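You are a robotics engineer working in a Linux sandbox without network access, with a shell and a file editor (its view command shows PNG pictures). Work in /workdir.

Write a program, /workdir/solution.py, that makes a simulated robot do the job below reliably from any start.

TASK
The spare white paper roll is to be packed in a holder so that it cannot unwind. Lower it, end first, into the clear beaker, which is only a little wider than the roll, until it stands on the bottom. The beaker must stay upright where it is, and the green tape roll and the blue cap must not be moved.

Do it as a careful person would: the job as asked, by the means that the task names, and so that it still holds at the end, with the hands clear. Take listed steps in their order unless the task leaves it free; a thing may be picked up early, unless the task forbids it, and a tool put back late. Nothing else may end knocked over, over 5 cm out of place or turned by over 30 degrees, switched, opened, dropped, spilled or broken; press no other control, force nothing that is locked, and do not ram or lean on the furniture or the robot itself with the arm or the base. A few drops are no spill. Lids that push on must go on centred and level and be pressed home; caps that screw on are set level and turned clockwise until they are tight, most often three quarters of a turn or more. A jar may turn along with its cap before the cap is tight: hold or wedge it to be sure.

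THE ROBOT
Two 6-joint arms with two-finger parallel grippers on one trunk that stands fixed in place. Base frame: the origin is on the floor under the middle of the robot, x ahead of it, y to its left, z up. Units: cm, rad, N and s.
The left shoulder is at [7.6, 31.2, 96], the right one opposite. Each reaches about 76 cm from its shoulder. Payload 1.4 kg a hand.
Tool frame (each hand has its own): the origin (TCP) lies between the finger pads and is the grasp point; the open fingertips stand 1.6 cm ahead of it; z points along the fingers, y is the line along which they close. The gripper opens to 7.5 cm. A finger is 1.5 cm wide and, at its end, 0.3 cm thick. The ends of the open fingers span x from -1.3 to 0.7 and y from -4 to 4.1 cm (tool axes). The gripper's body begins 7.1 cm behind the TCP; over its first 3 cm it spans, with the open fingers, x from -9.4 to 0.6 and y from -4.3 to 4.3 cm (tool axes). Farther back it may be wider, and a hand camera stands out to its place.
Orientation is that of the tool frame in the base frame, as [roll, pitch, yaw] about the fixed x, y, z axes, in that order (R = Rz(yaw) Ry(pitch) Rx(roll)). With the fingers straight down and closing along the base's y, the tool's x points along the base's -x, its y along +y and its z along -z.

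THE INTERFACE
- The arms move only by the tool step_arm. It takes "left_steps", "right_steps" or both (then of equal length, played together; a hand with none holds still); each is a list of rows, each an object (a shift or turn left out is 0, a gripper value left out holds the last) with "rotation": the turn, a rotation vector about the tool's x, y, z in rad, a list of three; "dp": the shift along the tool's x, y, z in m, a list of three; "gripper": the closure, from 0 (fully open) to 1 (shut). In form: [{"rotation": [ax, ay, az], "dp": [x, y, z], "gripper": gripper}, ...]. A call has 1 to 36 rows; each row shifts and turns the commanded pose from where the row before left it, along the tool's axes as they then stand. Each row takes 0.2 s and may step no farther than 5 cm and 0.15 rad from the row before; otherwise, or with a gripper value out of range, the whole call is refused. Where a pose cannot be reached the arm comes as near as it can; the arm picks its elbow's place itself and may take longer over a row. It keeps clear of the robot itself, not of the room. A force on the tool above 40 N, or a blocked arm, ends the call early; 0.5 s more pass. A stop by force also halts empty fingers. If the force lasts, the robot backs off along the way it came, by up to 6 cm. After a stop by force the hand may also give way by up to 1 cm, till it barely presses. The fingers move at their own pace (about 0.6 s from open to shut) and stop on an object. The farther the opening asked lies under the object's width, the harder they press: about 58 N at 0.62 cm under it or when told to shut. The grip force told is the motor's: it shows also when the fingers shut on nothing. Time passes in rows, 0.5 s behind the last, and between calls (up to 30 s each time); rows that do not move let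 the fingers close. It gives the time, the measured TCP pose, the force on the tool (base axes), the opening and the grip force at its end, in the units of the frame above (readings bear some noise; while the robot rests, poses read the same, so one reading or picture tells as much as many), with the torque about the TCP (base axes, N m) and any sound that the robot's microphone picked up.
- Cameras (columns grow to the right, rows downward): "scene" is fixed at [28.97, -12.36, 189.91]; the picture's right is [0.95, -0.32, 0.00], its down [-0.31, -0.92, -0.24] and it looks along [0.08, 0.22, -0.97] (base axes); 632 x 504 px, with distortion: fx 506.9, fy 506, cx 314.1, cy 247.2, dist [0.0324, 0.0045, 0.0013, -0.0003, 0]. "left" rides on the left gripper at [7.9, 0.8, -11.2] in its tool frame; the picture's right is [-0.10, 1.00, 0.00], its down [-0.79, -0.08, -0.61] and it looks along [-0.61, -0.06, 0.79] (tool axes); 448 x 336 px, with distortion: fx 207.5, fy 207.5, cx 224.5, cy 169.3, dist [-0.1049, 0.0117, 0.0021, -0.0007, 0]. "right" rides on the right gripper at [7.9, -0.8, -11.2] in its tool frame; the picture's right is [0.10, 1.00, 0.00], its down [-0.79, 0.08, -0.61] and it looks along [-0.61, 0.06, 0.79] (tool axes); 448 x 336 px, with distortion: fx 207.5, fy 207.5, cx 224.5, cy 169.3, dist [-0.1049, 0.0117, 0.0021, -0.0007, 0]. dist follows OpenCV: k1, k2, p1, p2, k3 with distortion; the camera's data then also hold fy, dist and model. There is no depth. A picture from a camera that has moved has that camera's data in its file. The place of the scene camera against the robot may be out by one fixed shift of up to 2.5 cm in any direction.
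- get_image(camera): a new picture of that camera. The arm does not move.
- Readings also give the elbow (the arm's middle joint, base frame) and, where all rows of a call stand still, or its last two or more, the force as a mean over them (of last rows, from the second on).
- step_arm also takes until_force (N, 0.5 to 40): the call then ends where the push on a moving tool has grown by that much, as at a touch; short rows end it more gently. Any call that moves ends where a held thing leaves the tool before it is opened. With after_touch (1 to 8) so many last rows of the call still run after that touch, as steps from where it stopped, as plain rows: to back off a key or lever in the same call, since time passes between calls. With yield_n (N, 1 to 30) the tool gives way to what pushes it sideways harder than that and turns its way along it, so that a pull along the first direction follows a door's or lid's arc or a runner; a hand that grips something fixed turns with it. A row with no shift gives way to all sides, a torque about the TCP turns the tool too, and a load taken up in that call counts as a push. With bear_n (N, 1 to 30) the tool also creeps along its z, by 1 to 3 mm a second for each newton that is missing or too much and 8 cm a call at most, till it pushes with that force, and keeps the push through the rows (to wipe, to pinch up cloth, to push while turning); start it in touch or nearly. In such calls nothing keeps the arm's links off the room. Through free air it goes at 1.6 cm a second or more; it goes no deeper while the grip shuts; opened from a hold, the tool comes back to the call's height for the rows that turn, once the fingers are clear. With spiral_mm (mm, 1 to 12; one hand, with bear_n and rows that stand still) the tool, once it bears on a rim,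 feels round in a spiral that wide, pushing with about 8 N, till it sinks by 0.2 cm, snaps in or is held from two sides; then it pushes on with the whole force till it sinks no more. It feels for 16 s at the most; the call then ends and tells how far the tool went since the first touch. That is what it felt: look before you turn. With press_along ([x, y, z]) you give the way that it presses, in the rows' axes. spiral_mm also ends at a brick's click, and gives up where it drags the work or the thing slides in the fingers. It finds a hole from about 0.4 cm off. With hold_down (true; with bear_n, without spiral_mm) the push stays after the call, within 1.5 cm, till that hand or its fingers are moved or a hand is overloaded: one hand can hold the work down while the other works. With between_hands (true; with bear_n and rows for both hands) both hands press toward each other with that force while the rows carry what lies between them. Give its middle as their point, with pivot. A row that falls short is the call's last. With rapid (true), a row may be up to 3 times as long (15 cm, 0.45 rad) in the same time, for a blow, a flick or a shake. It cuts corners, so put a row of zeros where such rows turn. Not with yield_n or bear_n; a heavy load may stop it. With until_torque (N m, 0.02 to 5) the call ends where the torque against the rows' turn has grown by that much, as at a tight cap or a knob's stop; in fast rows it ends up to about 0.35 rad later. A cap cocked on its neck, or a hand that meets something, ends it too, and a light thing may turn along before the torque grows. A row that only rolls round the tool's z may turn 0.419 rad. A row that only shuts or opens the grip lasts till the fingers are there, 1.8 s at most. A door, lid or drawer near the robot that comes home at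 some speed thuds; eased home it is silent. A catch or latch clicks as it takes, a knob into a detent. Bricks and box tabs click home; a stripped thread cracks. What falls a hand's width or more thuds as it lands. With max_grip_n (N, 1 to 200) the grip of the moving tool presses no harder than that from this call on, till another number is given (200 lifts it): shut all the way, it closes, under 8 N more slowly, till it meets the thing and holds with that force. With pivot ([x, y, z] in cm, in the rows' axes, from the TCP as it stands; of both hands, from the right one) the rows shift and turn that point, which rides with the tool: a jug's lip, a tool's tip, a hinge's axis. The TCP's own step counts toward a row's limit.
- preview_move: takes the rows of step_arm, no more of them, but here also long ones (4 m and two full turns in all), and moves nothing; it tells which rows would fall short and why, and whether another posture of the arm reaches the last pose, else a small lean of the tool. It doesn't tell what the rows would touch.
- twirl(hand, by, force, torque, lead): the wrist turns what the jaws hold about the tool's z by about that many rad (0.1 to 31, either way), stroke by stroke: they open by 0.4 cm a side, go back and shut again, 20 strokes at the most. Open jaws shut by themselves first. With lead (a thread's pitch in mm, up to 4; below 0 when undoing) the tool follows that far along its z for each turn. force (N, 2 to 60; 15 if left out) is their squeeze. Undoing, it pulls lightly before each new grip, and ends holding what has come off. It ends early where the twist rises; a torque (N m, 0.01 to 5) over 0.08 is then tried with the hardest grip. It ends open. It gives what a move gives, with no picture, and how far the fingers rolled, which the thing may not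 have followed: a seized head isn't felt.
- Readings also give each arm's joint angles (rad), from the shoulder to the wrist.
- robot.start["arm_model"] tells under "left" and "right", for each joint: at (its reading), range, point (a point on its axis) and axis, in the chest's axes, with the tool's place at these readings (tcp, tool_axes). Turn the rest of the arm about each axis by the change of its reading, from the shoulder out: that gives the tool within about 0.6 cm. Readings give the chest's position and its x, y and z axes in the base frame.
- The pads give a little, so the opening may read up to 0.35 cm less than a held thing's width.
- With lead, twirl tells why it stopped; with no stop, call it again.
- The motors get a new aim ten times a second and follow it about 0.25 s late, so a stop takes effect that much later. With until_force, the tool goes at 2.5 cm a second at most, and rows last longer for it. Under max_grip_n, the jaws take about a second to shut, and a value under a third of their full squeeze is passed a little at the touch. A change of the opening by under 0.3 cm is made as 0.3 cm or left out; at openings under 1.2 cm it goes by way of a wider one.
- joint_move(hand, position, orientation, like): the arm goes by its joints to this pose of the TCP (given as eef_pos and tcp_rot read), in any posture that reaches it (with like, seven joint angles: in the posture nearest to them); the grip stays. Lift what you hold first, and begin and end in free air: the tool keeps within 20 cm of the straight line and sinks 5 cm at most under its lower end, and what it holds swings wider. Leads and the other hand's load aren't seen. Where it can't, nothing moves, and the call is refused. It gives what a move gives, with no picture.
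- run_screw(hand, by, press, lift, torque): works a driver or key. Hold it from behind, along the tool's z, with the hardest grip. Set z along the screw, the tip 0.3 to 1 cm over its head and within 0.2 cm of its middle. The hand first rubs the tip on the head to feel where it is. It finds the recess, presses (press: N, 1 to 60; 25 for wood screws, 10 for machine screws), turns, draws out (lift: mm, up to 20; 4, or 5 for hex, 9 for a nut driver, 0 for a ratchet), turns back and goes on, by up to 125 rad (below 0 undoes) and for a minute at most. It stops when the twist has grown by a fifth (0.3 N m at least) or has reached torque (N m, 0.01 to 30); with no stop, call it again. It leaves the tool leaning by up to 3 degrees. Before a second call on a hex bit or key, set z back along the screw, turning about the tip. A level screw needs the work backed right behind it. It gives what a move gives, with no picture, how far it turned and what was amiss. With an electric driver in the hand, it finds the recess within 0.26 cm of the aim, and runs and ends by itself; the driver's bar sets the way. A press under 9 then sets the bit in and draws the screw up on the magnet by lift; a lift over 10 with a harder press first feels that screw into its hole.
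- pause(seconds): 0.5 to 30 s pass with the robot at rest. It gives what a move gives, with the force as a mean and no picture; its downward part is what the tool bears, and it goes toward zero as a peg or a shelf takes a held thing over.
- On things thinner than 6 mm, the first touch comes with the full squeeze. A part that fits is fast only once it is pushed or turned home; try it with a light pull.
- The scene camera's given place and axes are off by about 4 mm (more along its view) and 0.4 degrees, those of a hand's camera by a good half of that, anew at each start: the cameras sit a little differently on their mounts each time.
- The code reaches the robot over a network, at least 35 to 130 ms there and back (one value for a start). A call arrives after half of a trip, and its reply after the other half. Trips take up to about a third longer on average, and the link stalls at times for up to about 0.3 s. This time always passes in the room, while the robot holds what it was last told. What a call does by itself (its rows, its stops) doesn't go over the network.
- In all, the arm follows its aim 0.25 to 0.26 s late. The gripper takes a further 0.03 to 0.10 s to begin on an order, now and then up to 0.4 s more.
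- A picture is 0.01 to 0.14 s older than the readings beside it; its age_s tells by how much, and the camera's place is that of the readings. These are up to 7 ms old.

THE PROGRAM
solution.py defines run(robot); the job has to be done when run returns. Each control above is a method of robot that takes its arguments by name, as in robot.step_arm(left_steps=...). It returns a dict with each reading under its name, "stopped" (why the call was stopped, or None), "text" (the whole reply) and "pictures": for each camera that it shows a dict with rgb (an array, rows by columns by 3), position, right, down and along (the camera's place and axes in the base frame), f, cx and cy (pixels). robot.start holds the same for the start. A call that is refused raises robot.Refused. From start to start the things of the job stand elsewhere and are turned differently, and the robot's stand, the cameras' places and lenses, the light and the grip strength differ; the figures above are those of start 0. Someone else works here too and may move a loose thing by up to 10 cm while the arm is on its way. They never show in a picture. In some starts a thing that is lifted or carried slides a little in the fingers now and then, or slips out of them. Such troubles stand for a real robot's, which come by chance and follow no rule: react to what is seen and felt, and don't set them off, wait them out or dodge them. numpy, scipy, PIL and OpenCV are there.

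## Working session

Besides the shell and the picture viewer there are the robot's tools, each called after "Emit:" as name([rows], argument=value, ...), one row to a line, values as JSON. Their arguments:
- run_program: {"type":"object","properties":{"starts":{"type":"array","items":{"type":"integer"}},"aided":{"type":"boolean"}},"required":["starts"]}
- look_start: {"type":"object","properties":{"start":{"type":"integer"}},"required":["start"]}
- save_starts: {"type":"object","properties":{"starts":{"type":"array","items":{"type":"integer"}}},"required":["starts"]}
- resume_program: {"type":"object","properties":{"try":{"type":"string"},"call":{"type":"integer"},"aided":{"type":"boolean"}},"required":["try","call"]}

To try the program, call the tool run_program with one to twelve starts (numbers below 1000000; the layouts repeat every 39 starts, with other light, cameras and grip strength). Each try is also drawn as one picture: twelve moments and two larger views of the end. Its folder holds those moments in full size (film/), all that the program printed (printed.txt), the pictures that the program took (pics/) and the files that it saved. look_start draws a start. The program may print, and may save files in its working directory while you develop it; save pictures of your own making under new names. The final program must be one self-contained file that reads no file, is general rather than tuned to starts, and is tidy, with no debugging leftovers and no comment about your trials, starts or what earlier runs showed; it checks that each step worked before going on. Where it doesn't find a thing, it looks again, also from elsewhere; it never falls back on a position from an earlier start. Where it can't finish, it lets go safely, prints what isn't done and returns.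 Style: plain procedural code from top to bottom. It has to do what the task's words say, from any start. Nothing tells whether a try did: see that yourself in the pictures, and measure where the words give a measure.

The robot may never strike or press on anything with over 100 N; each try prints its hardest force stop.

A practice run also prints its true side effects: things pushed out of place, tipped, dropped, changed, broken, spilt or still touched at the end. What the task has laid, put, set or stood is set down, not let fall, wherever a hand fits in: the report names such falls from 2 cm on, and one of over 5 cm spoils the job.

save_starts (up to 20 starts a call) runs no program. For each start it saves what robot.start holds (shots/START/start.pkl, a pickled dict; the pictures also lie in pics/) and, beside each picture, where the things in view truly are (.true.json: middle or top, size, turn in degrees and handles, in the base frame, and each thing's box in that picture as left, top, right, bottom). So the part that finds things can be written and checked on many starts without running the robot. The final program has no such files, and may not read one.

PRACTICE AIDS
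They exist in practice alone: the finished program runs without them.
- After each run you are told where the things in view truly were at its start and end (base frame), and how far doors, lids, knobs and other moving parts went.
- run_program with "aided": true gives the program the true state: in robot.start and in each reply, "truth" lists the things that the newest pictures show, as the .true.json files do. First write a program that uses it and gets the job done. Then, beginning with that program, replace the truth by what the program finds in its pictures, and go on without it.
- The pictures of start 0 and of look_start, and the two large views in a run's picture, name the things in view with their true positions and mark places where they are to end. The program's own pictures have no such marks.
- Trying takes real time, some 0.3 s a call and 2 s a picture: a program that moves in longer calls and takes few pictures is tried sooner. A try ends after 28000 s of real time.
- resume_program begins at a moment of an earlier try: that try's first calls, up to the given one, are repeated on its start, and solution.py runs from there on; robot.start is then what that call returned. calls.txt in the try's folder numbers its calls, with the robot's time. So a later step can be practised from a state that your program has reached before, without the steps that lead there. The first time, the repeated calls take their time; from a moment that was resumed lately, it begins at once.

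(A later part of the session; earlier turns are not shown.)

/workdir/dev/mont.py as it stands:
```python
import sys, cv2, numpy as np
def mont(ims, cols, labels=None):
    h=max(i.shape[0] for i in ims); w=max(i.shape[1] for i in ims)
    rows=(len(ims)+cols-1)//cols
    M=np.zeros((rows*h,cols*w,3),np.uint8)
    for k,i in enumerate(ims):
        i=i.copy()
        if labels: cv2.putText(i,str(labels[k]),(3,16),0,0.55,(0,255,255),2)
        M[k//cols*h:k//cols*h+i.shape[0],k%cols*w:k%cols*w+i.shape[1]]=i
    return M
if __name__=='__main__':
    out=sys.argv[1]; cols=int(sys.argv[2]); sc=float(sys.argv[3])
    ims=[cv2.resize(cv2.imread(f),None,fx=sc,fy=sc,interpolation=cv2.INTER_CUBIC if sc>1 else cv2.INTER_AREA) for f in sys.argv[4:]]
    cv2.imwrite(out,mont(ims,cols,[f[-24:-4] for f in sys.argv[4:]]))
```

View /workdir/dev/m.png

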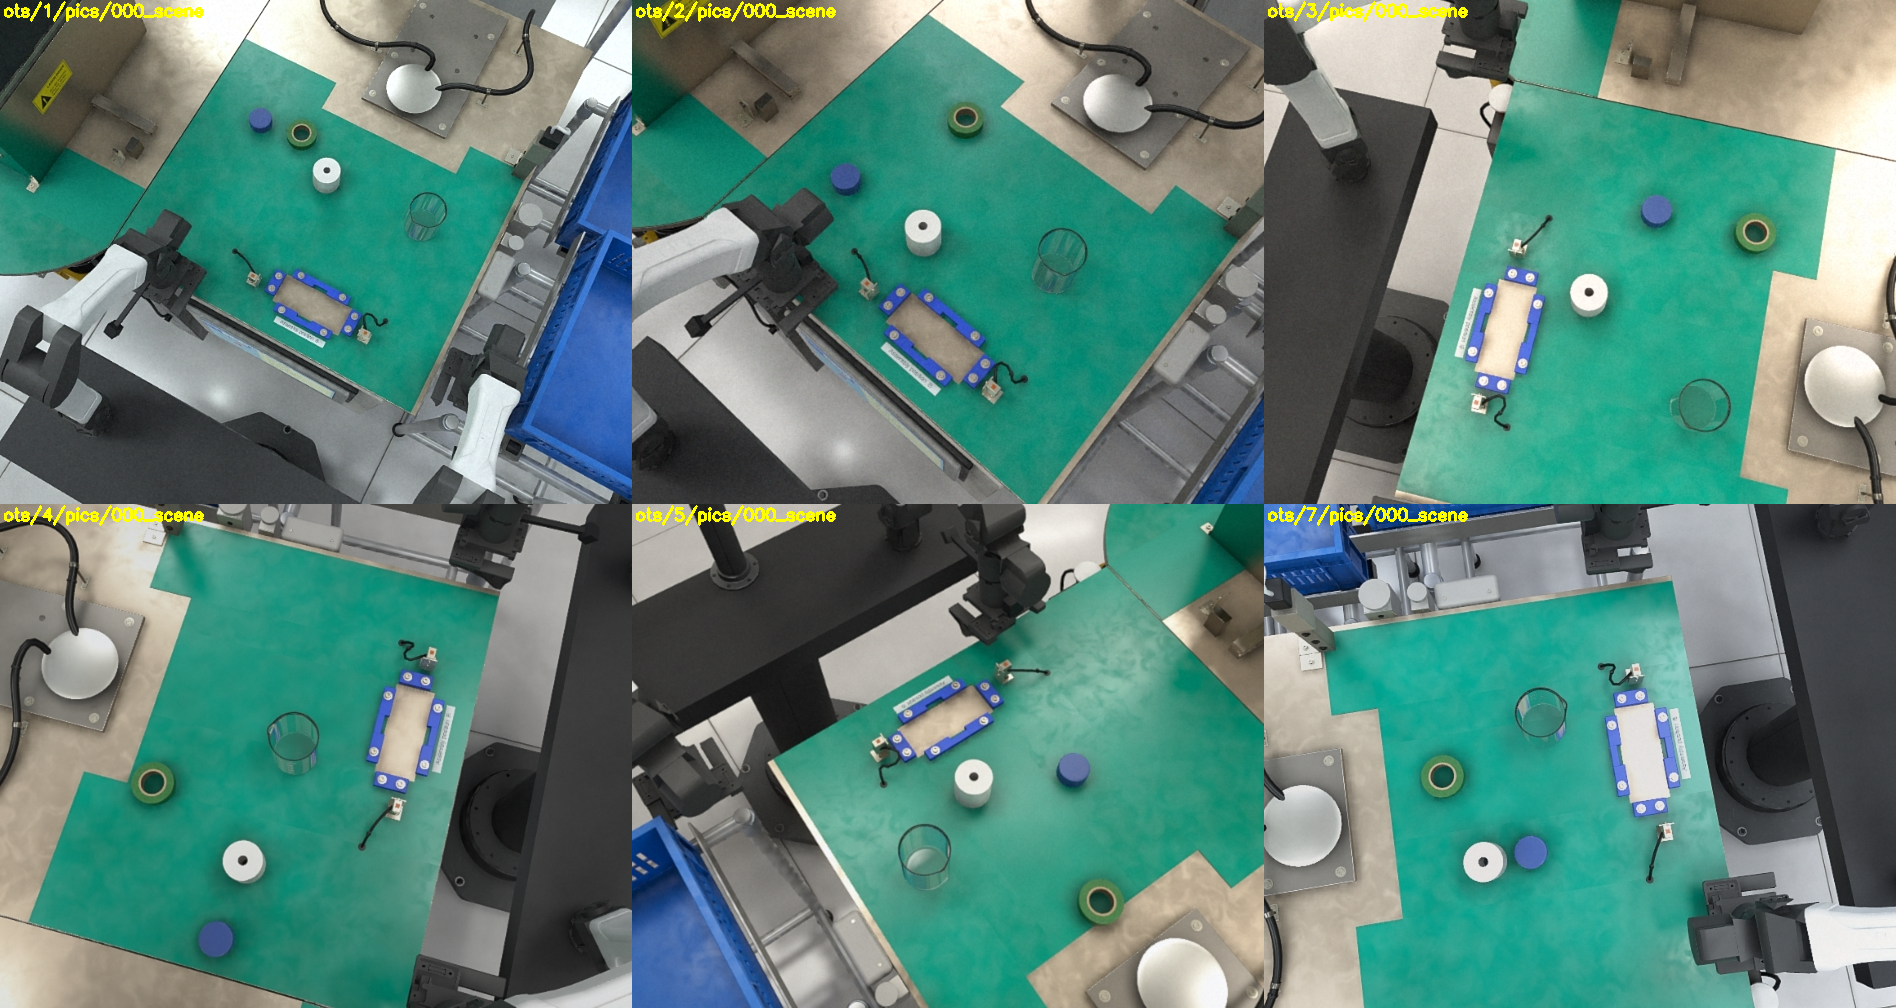

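```bash
cd /workdir; cat > dev/crops.py <<'E'
import json,cv2,sys
sys.path.insert(0,'dev')
from mont import mont
for name,out in (('lab beaker','b'),('paper roll','r')):
    ims=[];L=[]
    for i in range(39):
        t=json.load(open(f'shots/{i}/pics/000_scene.true.json'))['things']
        o=[x for x in t if x['name']==name][0]
        im=cv2.imread(f'shots/{i}/pics/000_scene.png')
        b=o['box'];cx=(b[0]+b[2])//2;cy=(b[1]+b[3])//2
        im=cv2.copyMakeBorder(im,50,50,50,50,0)
        ims.append(cv2.resize(im[cy+10:cy+90,cx+10:cx+90],None,fx=3,fy=3,interpolation=cv2.INTER_CUBIC));L.append(i)
    cv2.imwrite(f'dev/{out}.png',mont(ims,8,L))
E
python3 dev/crops.py;  python3 -c "
import json,pickle
for i in range(39):
    t=json.load(open(f'shots/{i}/pics/000_scene.true.json'))['things']
    s=pickle.load(open(f'shots/{i}/start.pkl','rb'))
    print(i, s['left_eef_pos'], s['right_eef_pos'], ' '.join('%s %s %s'%(o['name'][:5],o['centre'][:2],o['size'] if o['name'][0] in 'pl' else '') for o in t))
"
```

```text
0 [23.64, 46.24, 103.48] [39.75, -30.3, 88.27] paper [59.7, 26.0] [5.5, 5.5, 5.7] lab b [51.4, 14.1] [7.5, 7.1, 9.5] insul [65.8, 38.9]  cap [58.0, 40.0]  blue  [55.5, -53.5] 
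1 [30.58, 30.04, 88.49] [39.77, -30.15, 88.43] paper [68.6, 13.3] [5.5, 5.5, 5.7] lab b [69.1, -7.9] [7.5, 7.1, 9.5] insul [74.9, 22.5]  cap [73.5, 31.5]  blue  [60.5, -53.5] 
2 [30.82, 30.24, 88.51] [30.64, -29.78, 88.47] paper [55.2, 20.2] [5.5, 5.5, 5.7] lab b [64.2, 1.2] [7.5, 7.1, 9.5] insul [76.2, 29.3]  cap [54.6, 36.5]  blue  [60.5, -48.5] 
3 [23.71, 46.32, 103.49] [29.68, -24.66, 88.48] paper [50.7, 15.8] [5.5, 5.5, 5.7] lab b [69.4, 3.3] [7.5, 7.1, 9.5] insul [73.8, 31.9]  cap [58.0, 31.8]  blue  [55.5, -48.5] 
4 [23.66, 46.31, 103.49] [29.9, -24.43, 88.44] paper [57.1, 34.0] [5.5, 5.5, 5.7] lab b [54.9, 16.1] [7.5, 7.1, 9.5] insul [73.6, 26.3]  cap [58.0, 45.0]  blue  [55.5, -48.5] 
5 [30.88, 30.14, 88.81] [29.93, -24.59, 88.4] paper [56.8, 10.0] [5.5, 5.5, 5.7] lab b [63.0, -2.4] [7.5, 7.1, 9.5] insul [80.8, 14.9]  cap [63.0, 24.3]  blue  [60.5, -43.5] 
6 [23.71, 46.26, 103.46] [29.9, -24.39, 88.41] paper [57.4, 24.4] [5.5, 5.5, 5.7] lab b [66.2, -2.9] [7.5, 7.1, 9.5] insul [74.9, 21.8]  cap [67.0, 36.5]  blue  [55.5, -48.5] 
7 [30.59, 30.05, 88.51] [39.41, -29.75, 88.47] paper [69.5, 15.9] [5.5, 5.5, 5.7] lab b [58.2, -3.0] [7.5, 7.1, 9.5] insul [74.2, 2.6]  cap [63.0, 15.6]  blue  [60.5, -53.5] 
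8 [23.67, 46.31, 103.45] [48.58, -19.76, 87.77] paper [51.6, 33.7] [5.5, 5.5, 5.7] lab b [49.3, 2.9] [7.5, 7.1, 9.5] insul [58.2, 22.9]  cap [51.0, 41.5]  blue  [55.5, -43.5] 
9 [30.86, 29.98, 88.61] [30.09, -24.24, 88.54] paper [60.8, 15.7] [5.5, 5.5, 5.7] lab b [64.7, 1.8] [7.5, 7.1, 9.5] insul [79.7, 28.8]  cap [63.0, 26.3]  blue  [60.6, -43.5] 
10 [23.67, 46.32, 103.48] [30.12, -24.61, 88.37] paper [52.8, 24.9] [5.5, 5.5, 5.7] lab b [49.4, -4.3] [7.5, 7.1, 9.5] insul [71.2, 15.8]  cap [58.0, 33.2]  blue  [55.5, -48.5] 
11 [30.15, 24.55, 88.65] [30.42, -29.78, 88.49] paper [65.1, 12.1] [5.5, 5.5, 5.7] lab b [71.3, -11.2] [7.5, 7.1, 9.5] insul [77.5, 12.4]  cap [68.0, 21.2] 
12 [29.96, 24.42, 88.5] [30.72, -30.3, 88.45] paper [61.0, 14.4] [5.5, 5.5, 5.7] lab b [78.0, -4.1] [7.5, 7.1, 9.5] insul [78.5, 9.8]  cap [73.0, 21.5]  blue  [60.5, -63.5] 
13 [30.03, 24.55, 88.55] [30.85, -29.97, 88.48] paper [66.3, 14.5] [5.5, 5.5, 5.7] lab b [68.0, -16.9] [7.5, 7.1, 9.5] insul [66.7, 3.7]  cap [59.9, 21.5] 
14 [29.87, 24.62, 88.47] [30.65, -29.83, 88.42] paper [59.8, 20.6] [5.5, 5.5, 5.7] lab b [80.3, -8.6] [7.5, 7.1, 9.5] insul [80.6, 25.4]  cap [68.5, 21.5] 
15 [30.57, 29.94, 88.43] [39.76, -30.1, 88.43] paper [55.4, 9.9] [5.5, 5.5, 5.7] lab b [66.6, 3.6] [7.5, 7.1, 9.5] insul [75.3, 17.3]  cap [63.0, 26.4]  blue  [60.5, -53.5] 
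16 [23.82, 46.12, 103.43] [30.17, -24.36, 88.5] paper [60.8, 28.9] [5.5, 5.5, 5.7] lab b [67.0, -5.9] [7.5, 7.1, 9.5] insul [74.6, 37.0]  cap [67.0, 36.5]  blue  [55.5, -48.5] 
17 [23.63, 46.28, 103.44] [48.38, -19.66, 87.64] paper [58.2, 21.4] [5.5, 5.5, 5.7] lab b [57.8, 9.8] [7.5, 7.1, 9.5] insul [48.9, 28.5]  cap [51.0, 41.5]  blue  [55.5, -43.5] 
18 [30.2, 30.04, 89.44] [29.84, -24.61, 88.4] paper [53.9, 12.9] [5.5, 5.5, 5.7] lab b [71.4, 1.2] [7.5, 7.1, 9.5] insul [71.5, 29.8]  cap [63.0, 23.1]  blue  [60.5, -43.5] 
19 [23.61, 46.23, 103.38] [29.96, -24.39, 88.43] paper [65.9, 24.8] [5.5, 5.5, 5.7] lab b [67.5, 5.6] [7.5, 7.1, 9.5] insul [74.7, 25.4]  cap [67.8, 36.5]  blue  [55.5, -48.5] 
20 [29.93, 24.59, 88.42] [30.26, -29.82, 88.43] paper [61.8, 8.4] [5.5, 5.5, 5.7] lab b [79.8, -7.6] [7.5, 7.1, 9.5] insul [76.0, 13.9]  cap [68.0, 27.7] 
21 [30.3, 24.82, 88.95] [30.69, -30.19, 88.44] paper [62.4, 21.1] [5.5, 5.5, 5.7] lab b [69.4, -14.1] [7.5, 7.1, 9.5] insul [78.4, 2.7]  cap [73.8, 21.5]  blue  [60.5, -63.5] 
22 [30.64, 30.0, 88.5] [30.89, -29.97, 88.46] paper [65.4, 19.4] [5.5, 5.5, 5.7] lab b [76.2, -3.2] [7.5, 7.1, 9.5] insul [85.6, 22.8]  cap [75.5, 26.5] 
23 [30.67, 30.05, 88.48] [39.78, -29.77, 88.45] paper [56.3, 21.9] [5.5, 5.5, 5.7] lab b [54.1, -2.2] [7.5, 7.1, 9.5] insul [78.3, 39.3]  cap [63.0, 38.6]  blue  [60.5, -53.5] 
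24 [23.62, 46.35, 103.47] [30.01, -24.36, 88.44] paper [59.2, 35.7] [5.5, 5.5, 5.7] lab b [51.4, 16.2] [7.5, 7.1, 9.5] insul [73.7, 27.5]  cap [58.0, 45.1]  blue  [55.5, -48.5] 
25 [23.8, 46.15, 103.43] [29.63, -24.65, 88.42] paper [71.4, 19.6] [5.5, 5.5, 5.7] lab b [54.6, -3.4] [7.5, 7.1, 9.5] insul [74.4, 33.4]  cap [58.0, 29.6]  blue  [55.5, -48.5] 
26 [30.64, 29.95, 88.54] [39.75, -29.86, 88.43] paper [63.4, 30.4] [5.5, 5.5, 5.7] lab b [59.6, 8.6] [7.5, 7.1, 9.5] insul [80.9, 21.8]  cap [74.3, 31.5]  blue  [60.5, -53.5] 
27 [23.69, 46.33, 103.47] [30.01, -24.47, 88.48] paper [55.1, 11.8] [5.5, 5.5, 5.7] lab b [61.5, 1.7] [7.5, 7.1, 9.5] insul [65.4, 13.7]  cap [58.0, 24.5]  blue  [55.5, -48.5] 
28 [30.63, 30.28, 88.5] [30.66, -30.24, 88.45] paper [59.3, 30.2] [5.5, 5.5, 5.7] lab b [77.3, -0.2] [7.5, 7.1, 9.5] insul [80.6, 35.1]  cap [68.0, 29.4]  blue  [65.5, -48.5] 
29 [30.65, 30.09, 88.51] [39.77, -29.75, 88.47] paper [58.6, 15.3] [5.5, 5.5, 5.7] lab b [59.2, -6.4] [7.5, 7.1, 9.5] insul [70.4, 34.0]  cap [55.0, 31.5]  blue  [60.5, -53.5] 
30 [23.72, 46.37, 103.41] [39.72, -30.31, 88.37] paper [65.8, 23.6] [5.5, 5.5, 5.7] lab b [73.3, -3.1] [7.5, 7.1, 9.5] insul [73.9, 30.4]  cap [64.4, 31.5]  blue  [55.5, -53.5] 
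31 [23.69, 46.26, 103.49] [30.02, -24.31, 88.47] paper [59.7, 6.1] [5.5, 5.5, 5.7] lab b [49.7, -3.3] [7.5, 7.1, 9.5] insul [73.4, 11.7]  cap [58.0, 24.2]  blue  [55.5, -48.5] 
32 [23.7, 46.24, 103.43] [29.91, -24.6, 88.44] paper [49.5, 5.7] [5.5, 5.5, 5.7] lab b [58.4, -9.9] [7.5, 7.1, 9.5] insul [67.0, 21.4]  cap [58.0, 17.3]  blue  [55.5, -48.5] 
33 [30.73, 29.82, 88.46] [29.61, -24.69, 88.41] paper [63.3, 21.3] [5.5, 5.5, 5.7] lab b [61.3, 3.7] [7.5, 7.1, 9.5] insul [75.3, 29.2]  cap [57.7, 41.5]  blue  [60.5, -43.5] 
34 [23.74, 46.22, 103.44] [30.19, -24.54, 88.4] paper [58.1, 14.3] [5.5, 5.5, 5.7] lab b [62.3, -7.1] [7.5, 7.1, 9.5] insul [66.6, 30.6]  cap [58.0, 30.3]  blue  [55.5, -48.5] 
35 [23.66, 46.35, 103.44] [39.79, -30.29, 88.41] paper [51.2, 23.6] [5.5, 5.5, 5.7] lab b [60.1, 19.0] [7.5, 7.1, 9.5] insul [65.9, 36.9]  cap [58.0, 36.1]  blue  [55.5, -53.5] 
36 [30.76, 29.98, 88.55] [30.68, -29.78, 88.47] paper [64.0, 24.5] [5.5, 5.5, 5.7] lab b [53.6, 15.6] [7.5, 7.1, 9.5] insul [76.4, 32.4]  cap [66.4, 36.5]  blue  [60.5, -48.5] 
37 [24.26, 48.65, 98.11] [30.38, -29.78, 88.47] paper [53.8, 28.9] [5.5, 5.5, 5.7] lab b [68.5, -15.3] [7.5, 7.1, 9.5] insul [76.9, 22.6]  cap [63.0, 26.3] 
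38 [30.43, 29.93, 88.68] [30.68, -29.89, 88.44] paper [55.4, 15.9] [5.5, 5.5, 5.7] lab b [62.3, 1.7] [7.5, 7.1, 9.5] insul [74.7, 33.1]  cap [56.9, 36.5]  blue  [60.5, -48.5] 
```

View /workdir/dev/b.png

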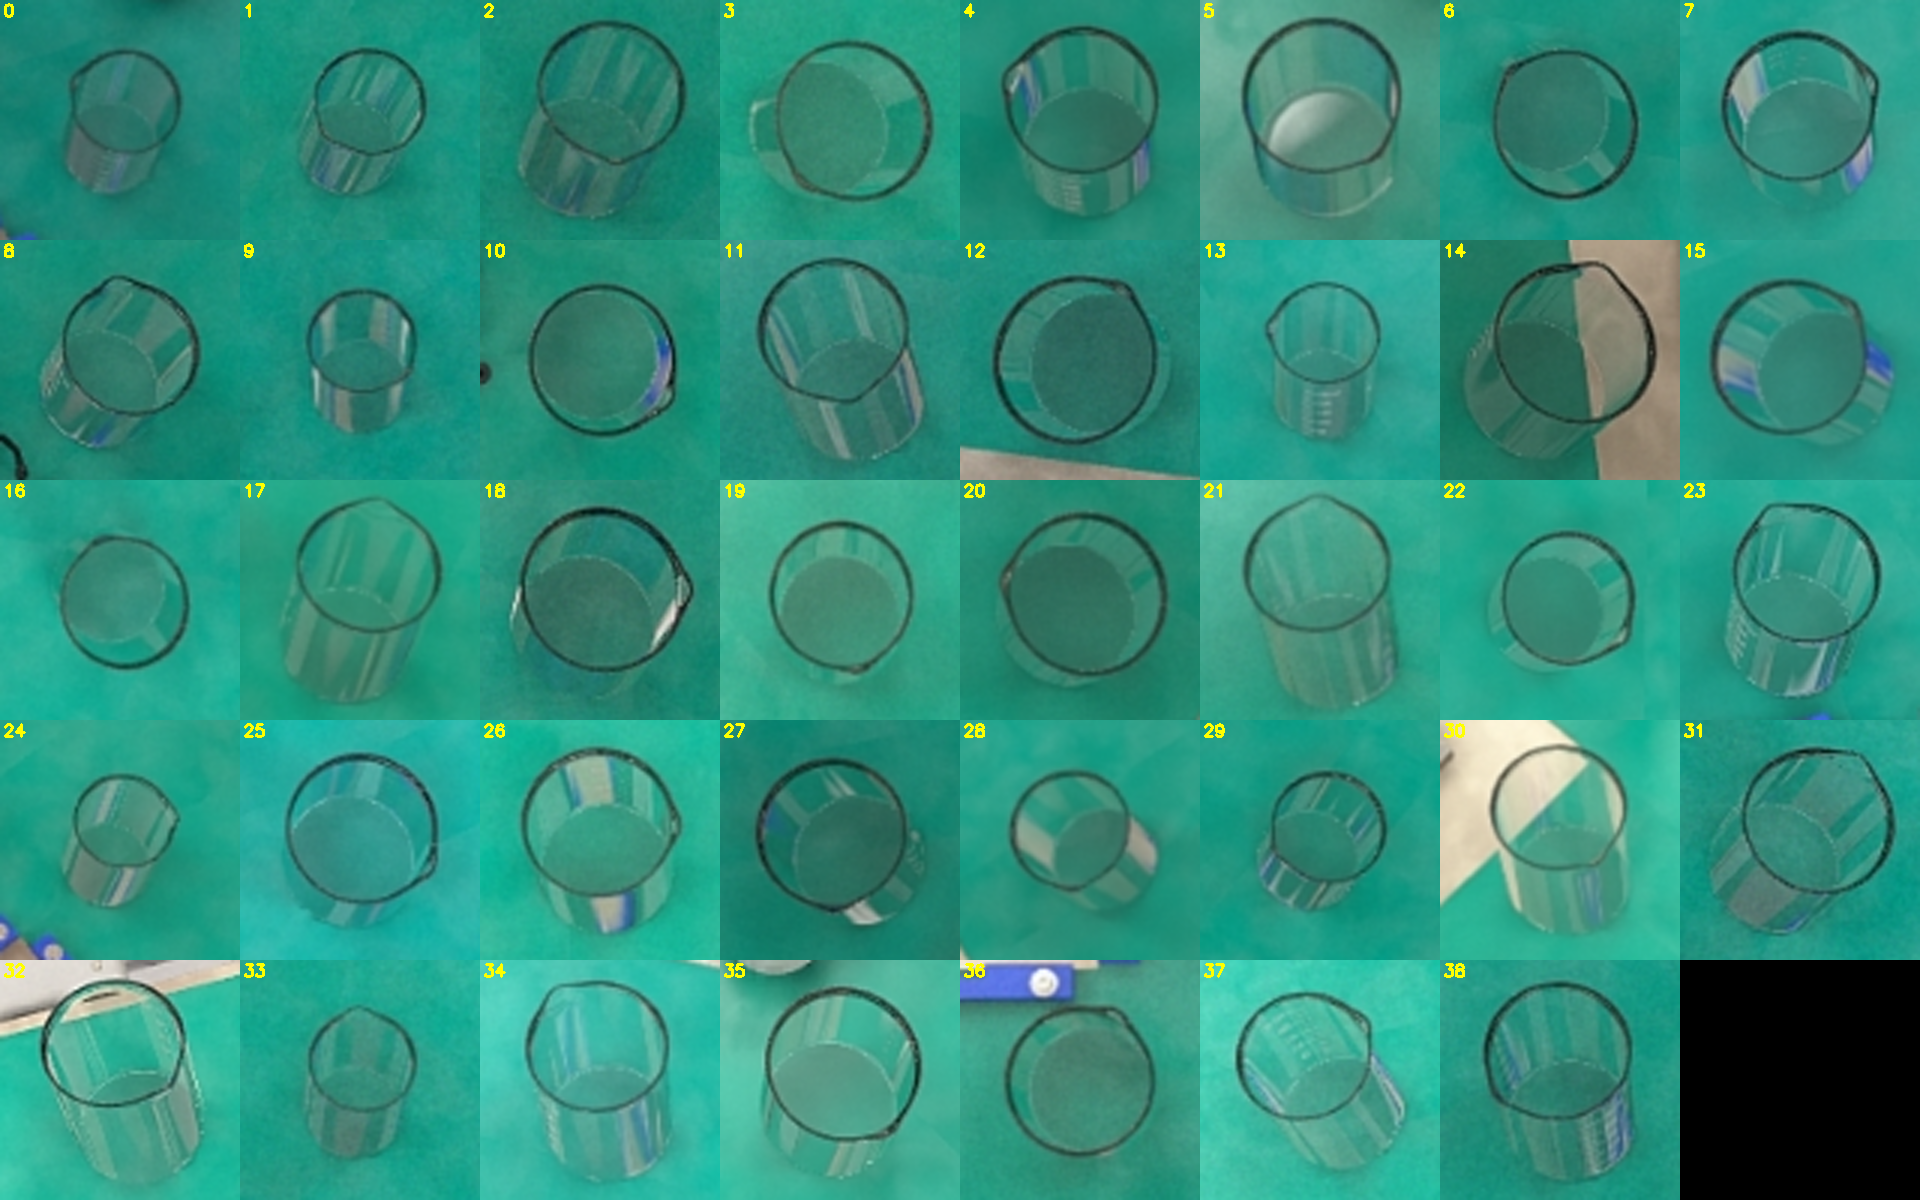

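View /workdir/dev/r.png

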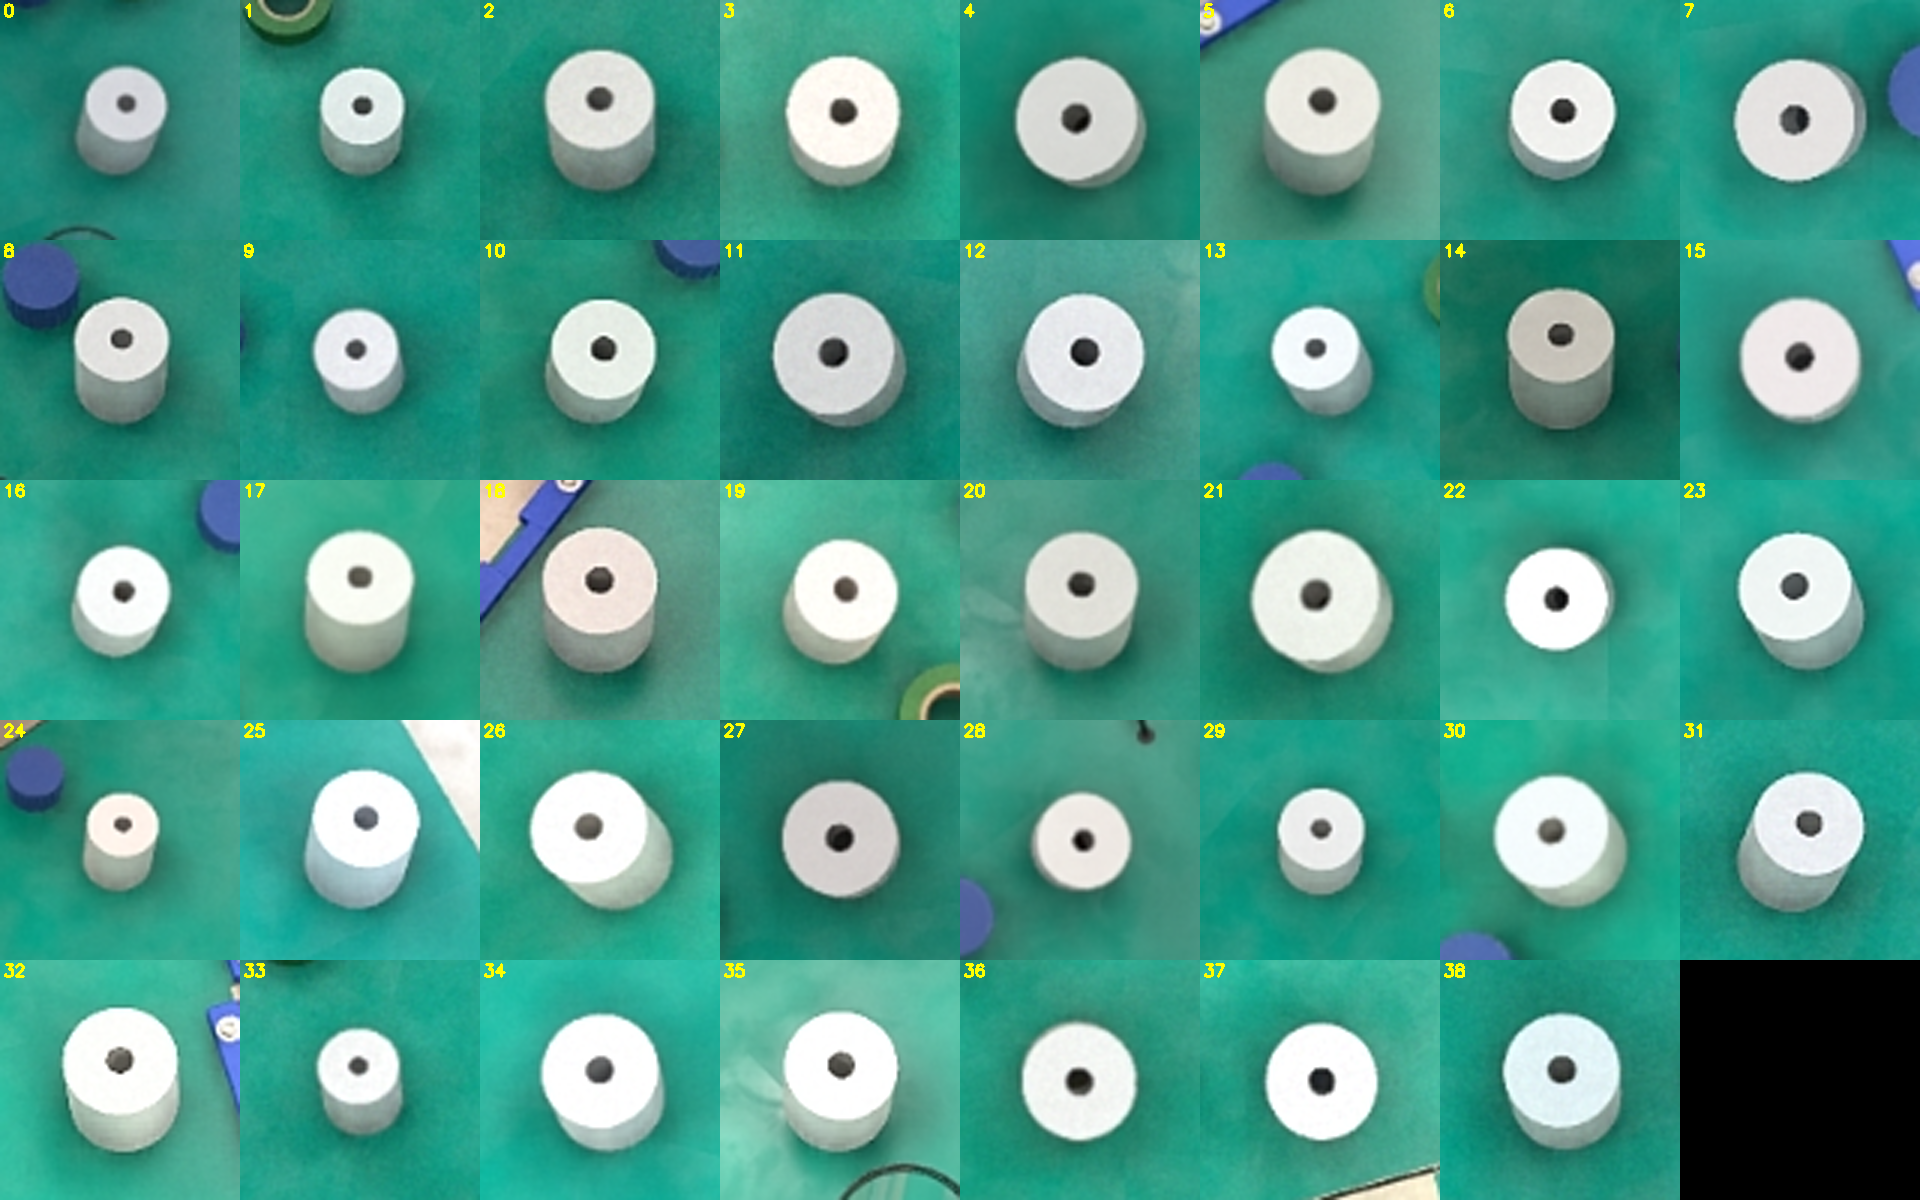

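```bash
cd /workdir; cat > dev/kin.py <<'E'
import numpy as np, pickle, json
from scipy.spatial.transform import Rotation as Rot
def fk(m,q,frames=False):
    R=np.eye(3);t=np.zeros(3);F=[]
    for p,a,q0,qq in zip(m['point'],m['axis'],m['at'],q):
        a=np.array(a,float);p=np.array(p,float)
        if np.linalg.norm(a)>0.5:
            r=Rot.from_rotvec(a/np.linalg.norm(a)*(qq-q0)).as_matrix()
            t=t+R@(p-r@p); R=R@r
        F.append(R@p+t)
    P=R@np.array(m['tcp'])+t+[0,0,96]; A=R@np.array(m['tool_axes']).T
    return (P,A,np.array(F)+[0,0,96]) if frames else (P,A)
if __name__=='__main__':
    np.set_printoptions(precision=3,suppress=True)
    s=pickle.load(open('shots/0/start.pkl','rb'))
    for side in ('left','right'):
        m=s['arm_model'][side]
        print(fk(m,[0,np.pi/2,0,0,0,np.pi/2,0],True))
    m=s['arm_model']['right']
    for al in range(-15,91,5):
        out=[]
        for z in (95.3,100,106):
            best=0
            for q2 in np.linspace(-1,2,1501):
                q3=0.24
                P,A=fk(m,[0,q2,0,q3,np.radians(al)+np.pi/2-q2-q3,np.pi/2,0])
                if abs(P[2]-z)<0.08 and abs(np.radians(al)+np.pi/2-q2-q3)<1.536: best=max(best,P[0]-6)
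            out.append(round(best,1))
        print(al,out)
    for i in range(39):
        t=json.load(open(f'shots/{i}/pics/000_scene.true.json'))['things']
        r=np.array(t[0]['centre'][:2]);b=np.array(t[1]['centre'][:2])
        print(i,'roll L %.1f R %.1f   beaker L %.1f R %.1f'%tuple(np.linalg.norm(p-[6,y]) for p in (r,b) for y in (30,-30)))
E
python3 dev/kin.py; python3 dev/mont.py dev/m.png 2 2 shots/{1,2}/pics/000_{left,right}.png
```

```text
(array([82.937, 29.996, 97.596]), array([[ 0.,  0.,  1.],
       [ 0.,  1., -0.],
       [-1.,  0., -0.]]), array([[  6.   ,  30.   ,  91.91 ],
       [  8.004,  29.997,  96.   ],
       [  8.004,  29.997,  96.   ],
       [ 34.402,  30.   ,  96.005],
       [ 58.907,  29.991, 102.004],
       [ 66.308,  30.001, 105.953],
       [ 69.837,  29.996, 101.997]]))
(array([ 82.931, -30.002,  97.604]), array([[ 0.,  0.,  1.],
       [-0.,  1., -0.],
       [-1., -0.,  0.]]), array([[  6.   , -30.   ,  91.91 ],
       [  8.   , -29.999,  96.   ],
       [  8.   , -29.999,  96.   ],
       [ 34.4  , -29.996,  96.002],
       [ 58.902, -30.005, 102.01 ],
       [ 66.303, -30.004, 105.96 ],
       [ 69.832, -30.004, 102.01 ]]))
-15 [np.float64(77.9), np.float64(77.9), np.float64(77.4)]
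-10 [np.float64(78.1), np.float64(77.9), np.float64(77.1)]
-5 [np.float64(77.9), np.float64(77.6), np.float64(76.5)]
0 [np.float64(77.5), np.float64(77.0), np.float64(75.6)]
5 [np.float64(76.9), np.float64(76.1), np.float64(74.5)]
10 [np.float64(75.9), np.float64(75.0), np.float64(73.1)]
15 [np.float64(74.8), np.float64(73.6), np.float64(71.5)]
20 [np.float64(73.4), np.float64(72.1), np.float64(69.6)]
25 [np.float64(71.8), np.float64(70.3), np.float64(67.6)]
30 [np.float64(70.0), np.float64(68.3), np.float64(65.3)]
35 [np.float64(68.0), np.float64(66.1), np.float64(62.9)]
40 [np.float64(65.9), np.float64(63.9), np.float64(60.4)]
45 [np.float64(63.7), np.float64(61.5), np.float64(57.9)]
50 [np.float64(61.4), np.float64(59.2), np.float64(55.2)]
55 [np.float64(59.1), np.float64(56.7), np.float64(52.5)]
60 [np.float64(56.8), np.float64(54.2), np.float64(49.9)]
65 [np.float64(54.4), np.float64(51.8), 0]
70 [np.float64(52.1), 0, 0]
75 [0, 0, 0]
80 [0, 0, 0]
85 [0, 0, 0]
90 [0, 0, 0]
0 roll L 53.8 R 77.6   beaker L 48.1 R 63.3
1 roll L 64.8 R 76.1   beaker L 73.6 R 66.9
2 roll L 50.2 R 70.3   beaker L 64.9 R 66.0
3 roll L 46.9 R 64.0   beaker L 68.8 R 71.6
4 roll L 51.3 R 81.9   beaker L 50.8 R 67.2
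5 roll L 54.6 R 64.7   beaker L 65.6 R 63.3
6 roll L 51.7 R 74.8   beaker L 68.6 R 66.0
7 roll L 65.0 R 78.4   beaker L 61.8 R 58.8
8 roll L 45.7 R 78.3   beaker L 51.1 R 54.4
9 roll L 56.6 R 71.4   beaker L 65.1 R 66.8
10 roll L 47.1 R 72.1   beaker L 55.3 R 50.4
11 roll L 61.8 R 72.6   beaker L 77.2 R 68.0
12 roll L 57.2 R 70.7   beaker L 79.7 R 76.5
13 roll L 62.3 R 74.9   beaker L 77.7 R 63.4
14 roll L 54.6 R 73.9   beaker L 83.7 R 77.3
15 roll L 53.3 R 63.5   beaker L 66.1 R 69.3
16 roll L 54.8 R 80.5   beaker L 70.8 R 65.6
17 roll L 52.9 R 73.3   beaker L 55.6 R 65.3
18 roll L 50.9 R 64.3   beaker L 71.5 R 72.5
19 roll L 60.1 R 81.2   beaker L 66.2 R 71.1
20 roll L 59.8 R 67.7   beaker L 82.8 R 77.1
21 roll L 57.1 R 76.1   beaker L 77.2 R 65.4
22 roll L 60.3 R 77.3   beaker L 77.7 R 75.1
23 roll L 50.9 R 72.3   beaker L 57.9 R 55.6
24 roll L 53.5 R 84.5   beaker L 47.5 R 64.8
25 roll L 66.2 R 82.1   beaker L 59.0 R 55.4
26 roll L 57.4 R 83.3   beaker L 57.7 R 66.1
27 roll L 52.4 R 64.5   beaker L 62.3 R 63.9
28 roll L 53.3 R 80.4   beaker L 77.4 R 77.3
29 roll L 54.6 R 69.4   beaker L 64.5 R 58.2
30 roll L 60.1 R 80.3   beaker L 75.0 R 72.5
31 roll L 58.8 R 64.7   beaker L 54.9 R 51.2
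32 roll L 49.8 R 56.3   beaker L 65.9 R 56.1
33 roll L 58.0 R 76.9   beaker L 61.2 R 64.8
34 roll L 54.4 R 68.4   beaker L 67.4 R 60.8
35 roll L 45.7 R 70.1   beaker L 55.2 R 73.0
36 roll L 58.3 R 79.6   beaker L 49.7 R 65.9
37 roll L 47.8 R 75.9   beaker L 77.2 R 64.2
38 roll L 51.4 R 67.4   beaker L 63.0 R 64.6
```

View /workdir/dev/m.png

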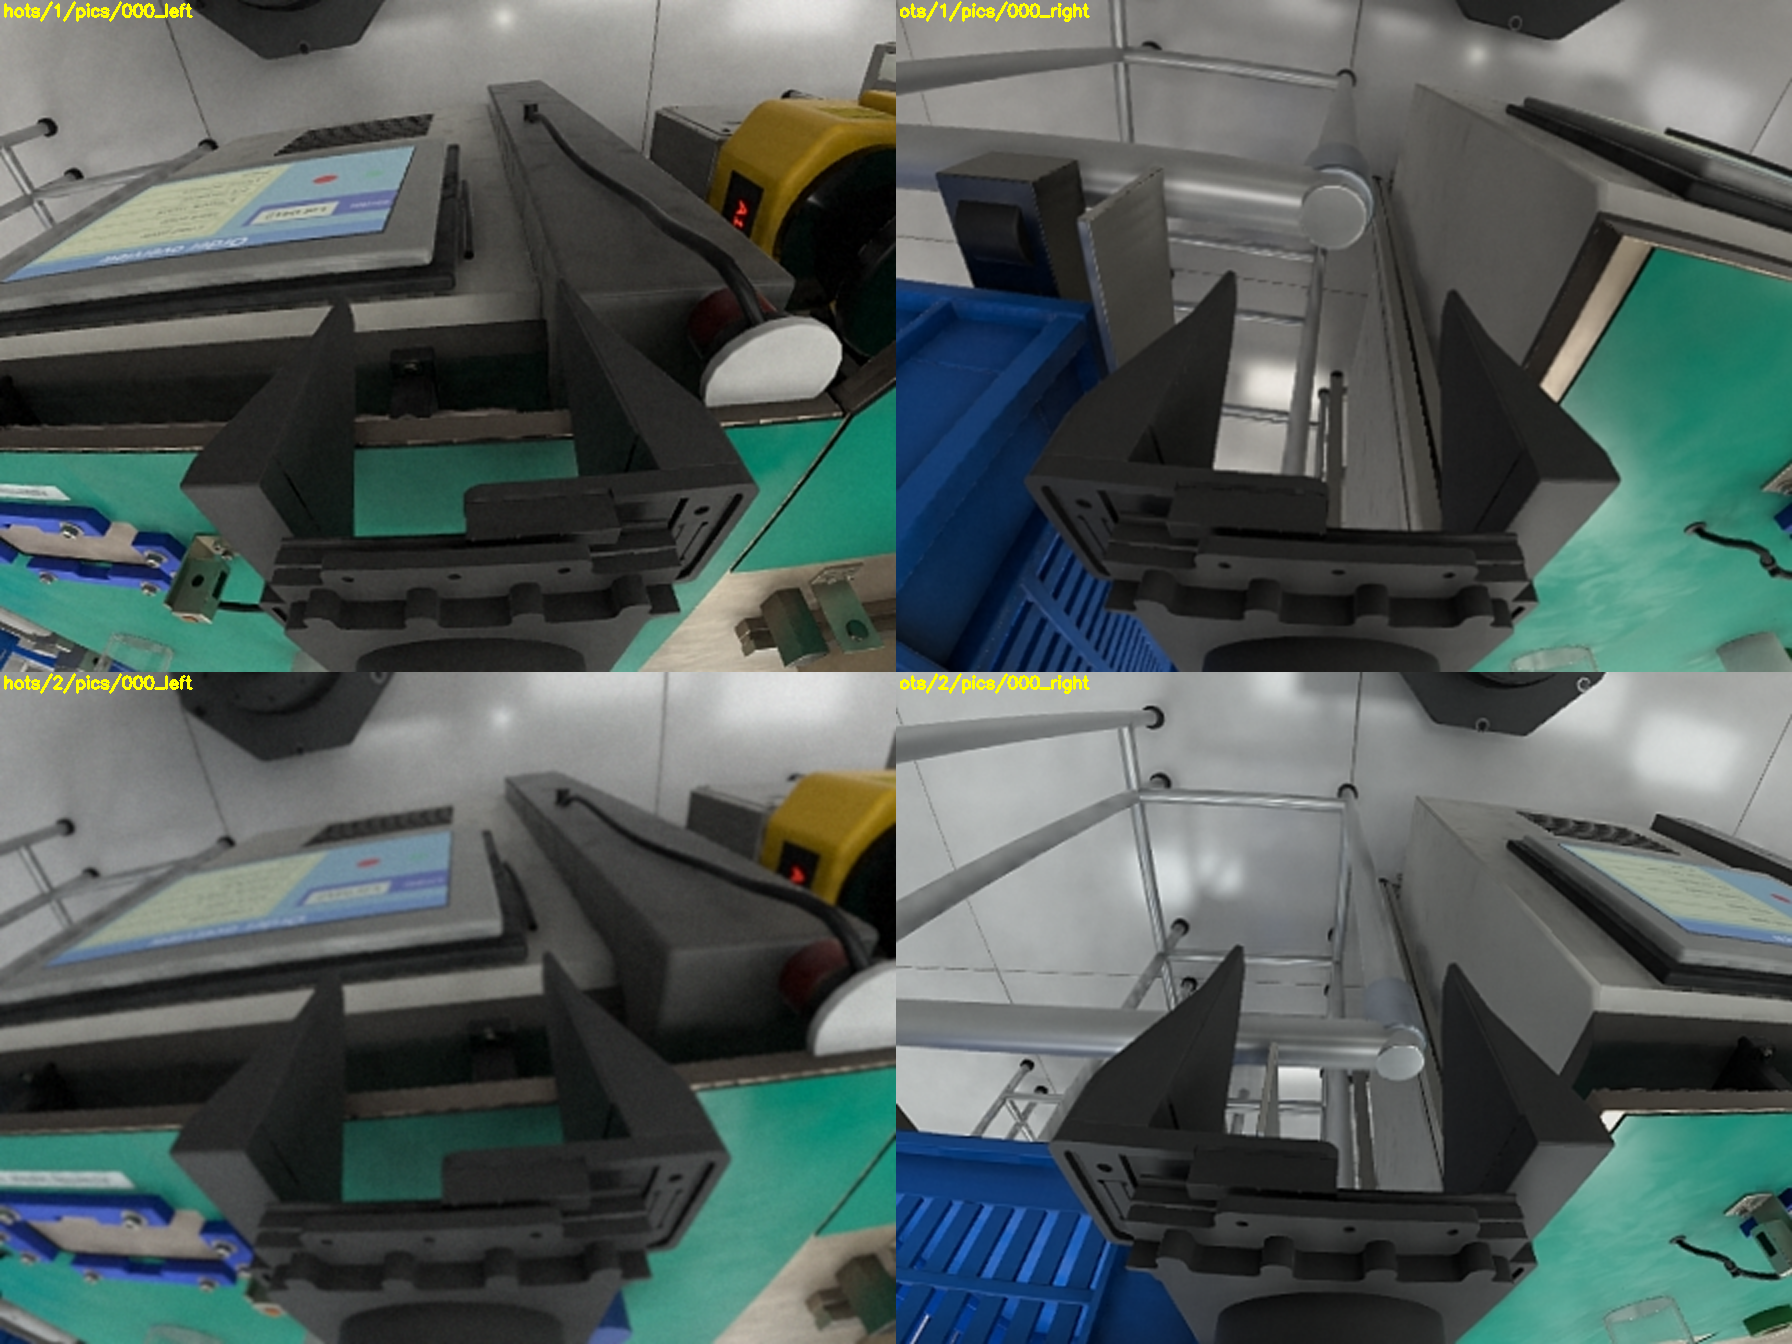

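```bash
cd /workdir; cat > dev/lib.py <<'E'
import numpy as np, pickle, cv2
from scipy.spatial.transform import Rotation as Rot
np.set_printoptions(precision=2,suppress=True,linewidth=160)
LOG=[]
def axes(head,pitch,roll=0):
    h,a=np.radians(head),np.radians(pitch)
    z=np.array([np.cos(a)*np.cos(h),np.cos(a)*np.sin(h),-np.sin(a)]);y=np.array([-np.sin(h),np.cos(h),0])
    return np.column_stack([np.cross(y,z),y,z])@Rot.from_rotvec([0,0,np.radians(roll)]).as_matrix()
def pose(r,h): return np.array(r[h+'_eef_pos'],float),Rot.from_euler('xyz',r[h+'_tcp_rot']).as_matrix()
def rows(p0,R0,p1,R1,step=3.0,turn=0.1,n=None):
    rv=Rot.from_matrix(R0.T@R1).as_rotvec()
    n=n or max(1,int(np.ceil(max(np.linalg.norm(p1-p0)/step,np.linalg.norm(rv)/turn))))
    out=[];R=R0
    for i in range(n):
        out.append({'dp':(R.T@(p1-p0)/n/100).tolist(),'rotation':(rv/n).tolist()});R=R@Rot.from_rotvec(rv/n).as_matrix()
    return out
class S: pass
def init(robot):
    S.robot=robot;S.r=robot.start;S.cmd={h:pose(S.r,h) for h in('left','right')}
def report(h,tag=''):
    p,R=pose(S.r,h);c,Rc=S.cmd[h]
    print(tag,h,'t',S.r['time'],'pos',p,'err',p-c,'rot err',np.degrees(Rot.from_matrix(R@Rc.T).as_rotvec()),'F',S.r[h+'_force'],'w',S.r[h+'_gripper_width'],S.r[h+'_grasp_force'],'q',S.r[h+'_joint angles'],'stop',S.r['stopped'])
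def go(h,p,R=None,step=3.0,turn=0.1,**kw):
    p=np.array(p,float);R=S.cmd[h][1] if R is None else R
    rs=rows(*S.cmd[h],p,R,step,turn)
    for i in range(0,len(rs),36): S.r=S.robot.step_arm(**{h+'_steps':rs[i:i+36]},**kw)
    S.cmd[h]=(p,R);report(h);return S.r
def grip(h,g,**kw):
    S.r=S.robot.step_arm(**{h+'_steps':[{'gripper':g}]},**kw);report(h,'grip')
def snap(cam,tag=''):
    r=S.robot.get_image(camera=cam)
    LOG.append(dict(tag=tag,cam=cam,pic=r['pictures'][cam],r={k:v for k,v in r.items() if k!='pictures'},last={k:v for k,v in S.r.items() if k!='pictures'}))
    pickle.dump(LOG,open('log.pkl','wb'))
    return r
E
cat > dev/e1.py <<'E'
def run(robot):
    init(robot)
    for h in('left','right'):
        p,R=S.cmd[h];go(h,[p[0],p[1],106])
    print(S.r.keys()); print(S.r['text']); print(S.r.get('pictures',{}).keys())
    for i in range(2):
        S.r=robot.step_arm(left_steps=[{}]*2);report('left','zero')
    go('right',[42,-8,118],axes(60,30))
    go('left',[48,10,114],axes(-30,30))
    r=snap('right');print(r.keys());print(r['text'])
    snap('scene');snap('left')
    p,R=S.cmd['right']
    go('left',p+R@[7,0,7],axes(-30,30));snap('right')
    grip('left',0.27);snap('right');snap('left')
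    grip('left',1);snap('right');snap('left')
    grip('left',0.27)
    go('left',S.cmd['left'][0],axes(-30,30,90));snap('right');snap('scene')
    go('left',S.cmd['left'][0],axes(-30,30,-90));snap('right');snap('scene')
    go('left',S.cmd['left'][0],axes(-30,30,0))
    go('left',[40,30,112],axes(0,45))
    go('right',[60,-20,112],axes(16,0))
    for d in (70,73,75,76,77,78):
        go('right',[6+d*np.cos(.28),-30+d*np.sin(.28),108],axes(16,0))
    snap('right');snap('scene')
E
cat dev/lib.py dev/e1.py > solution.py
```

```text
(no output)
```

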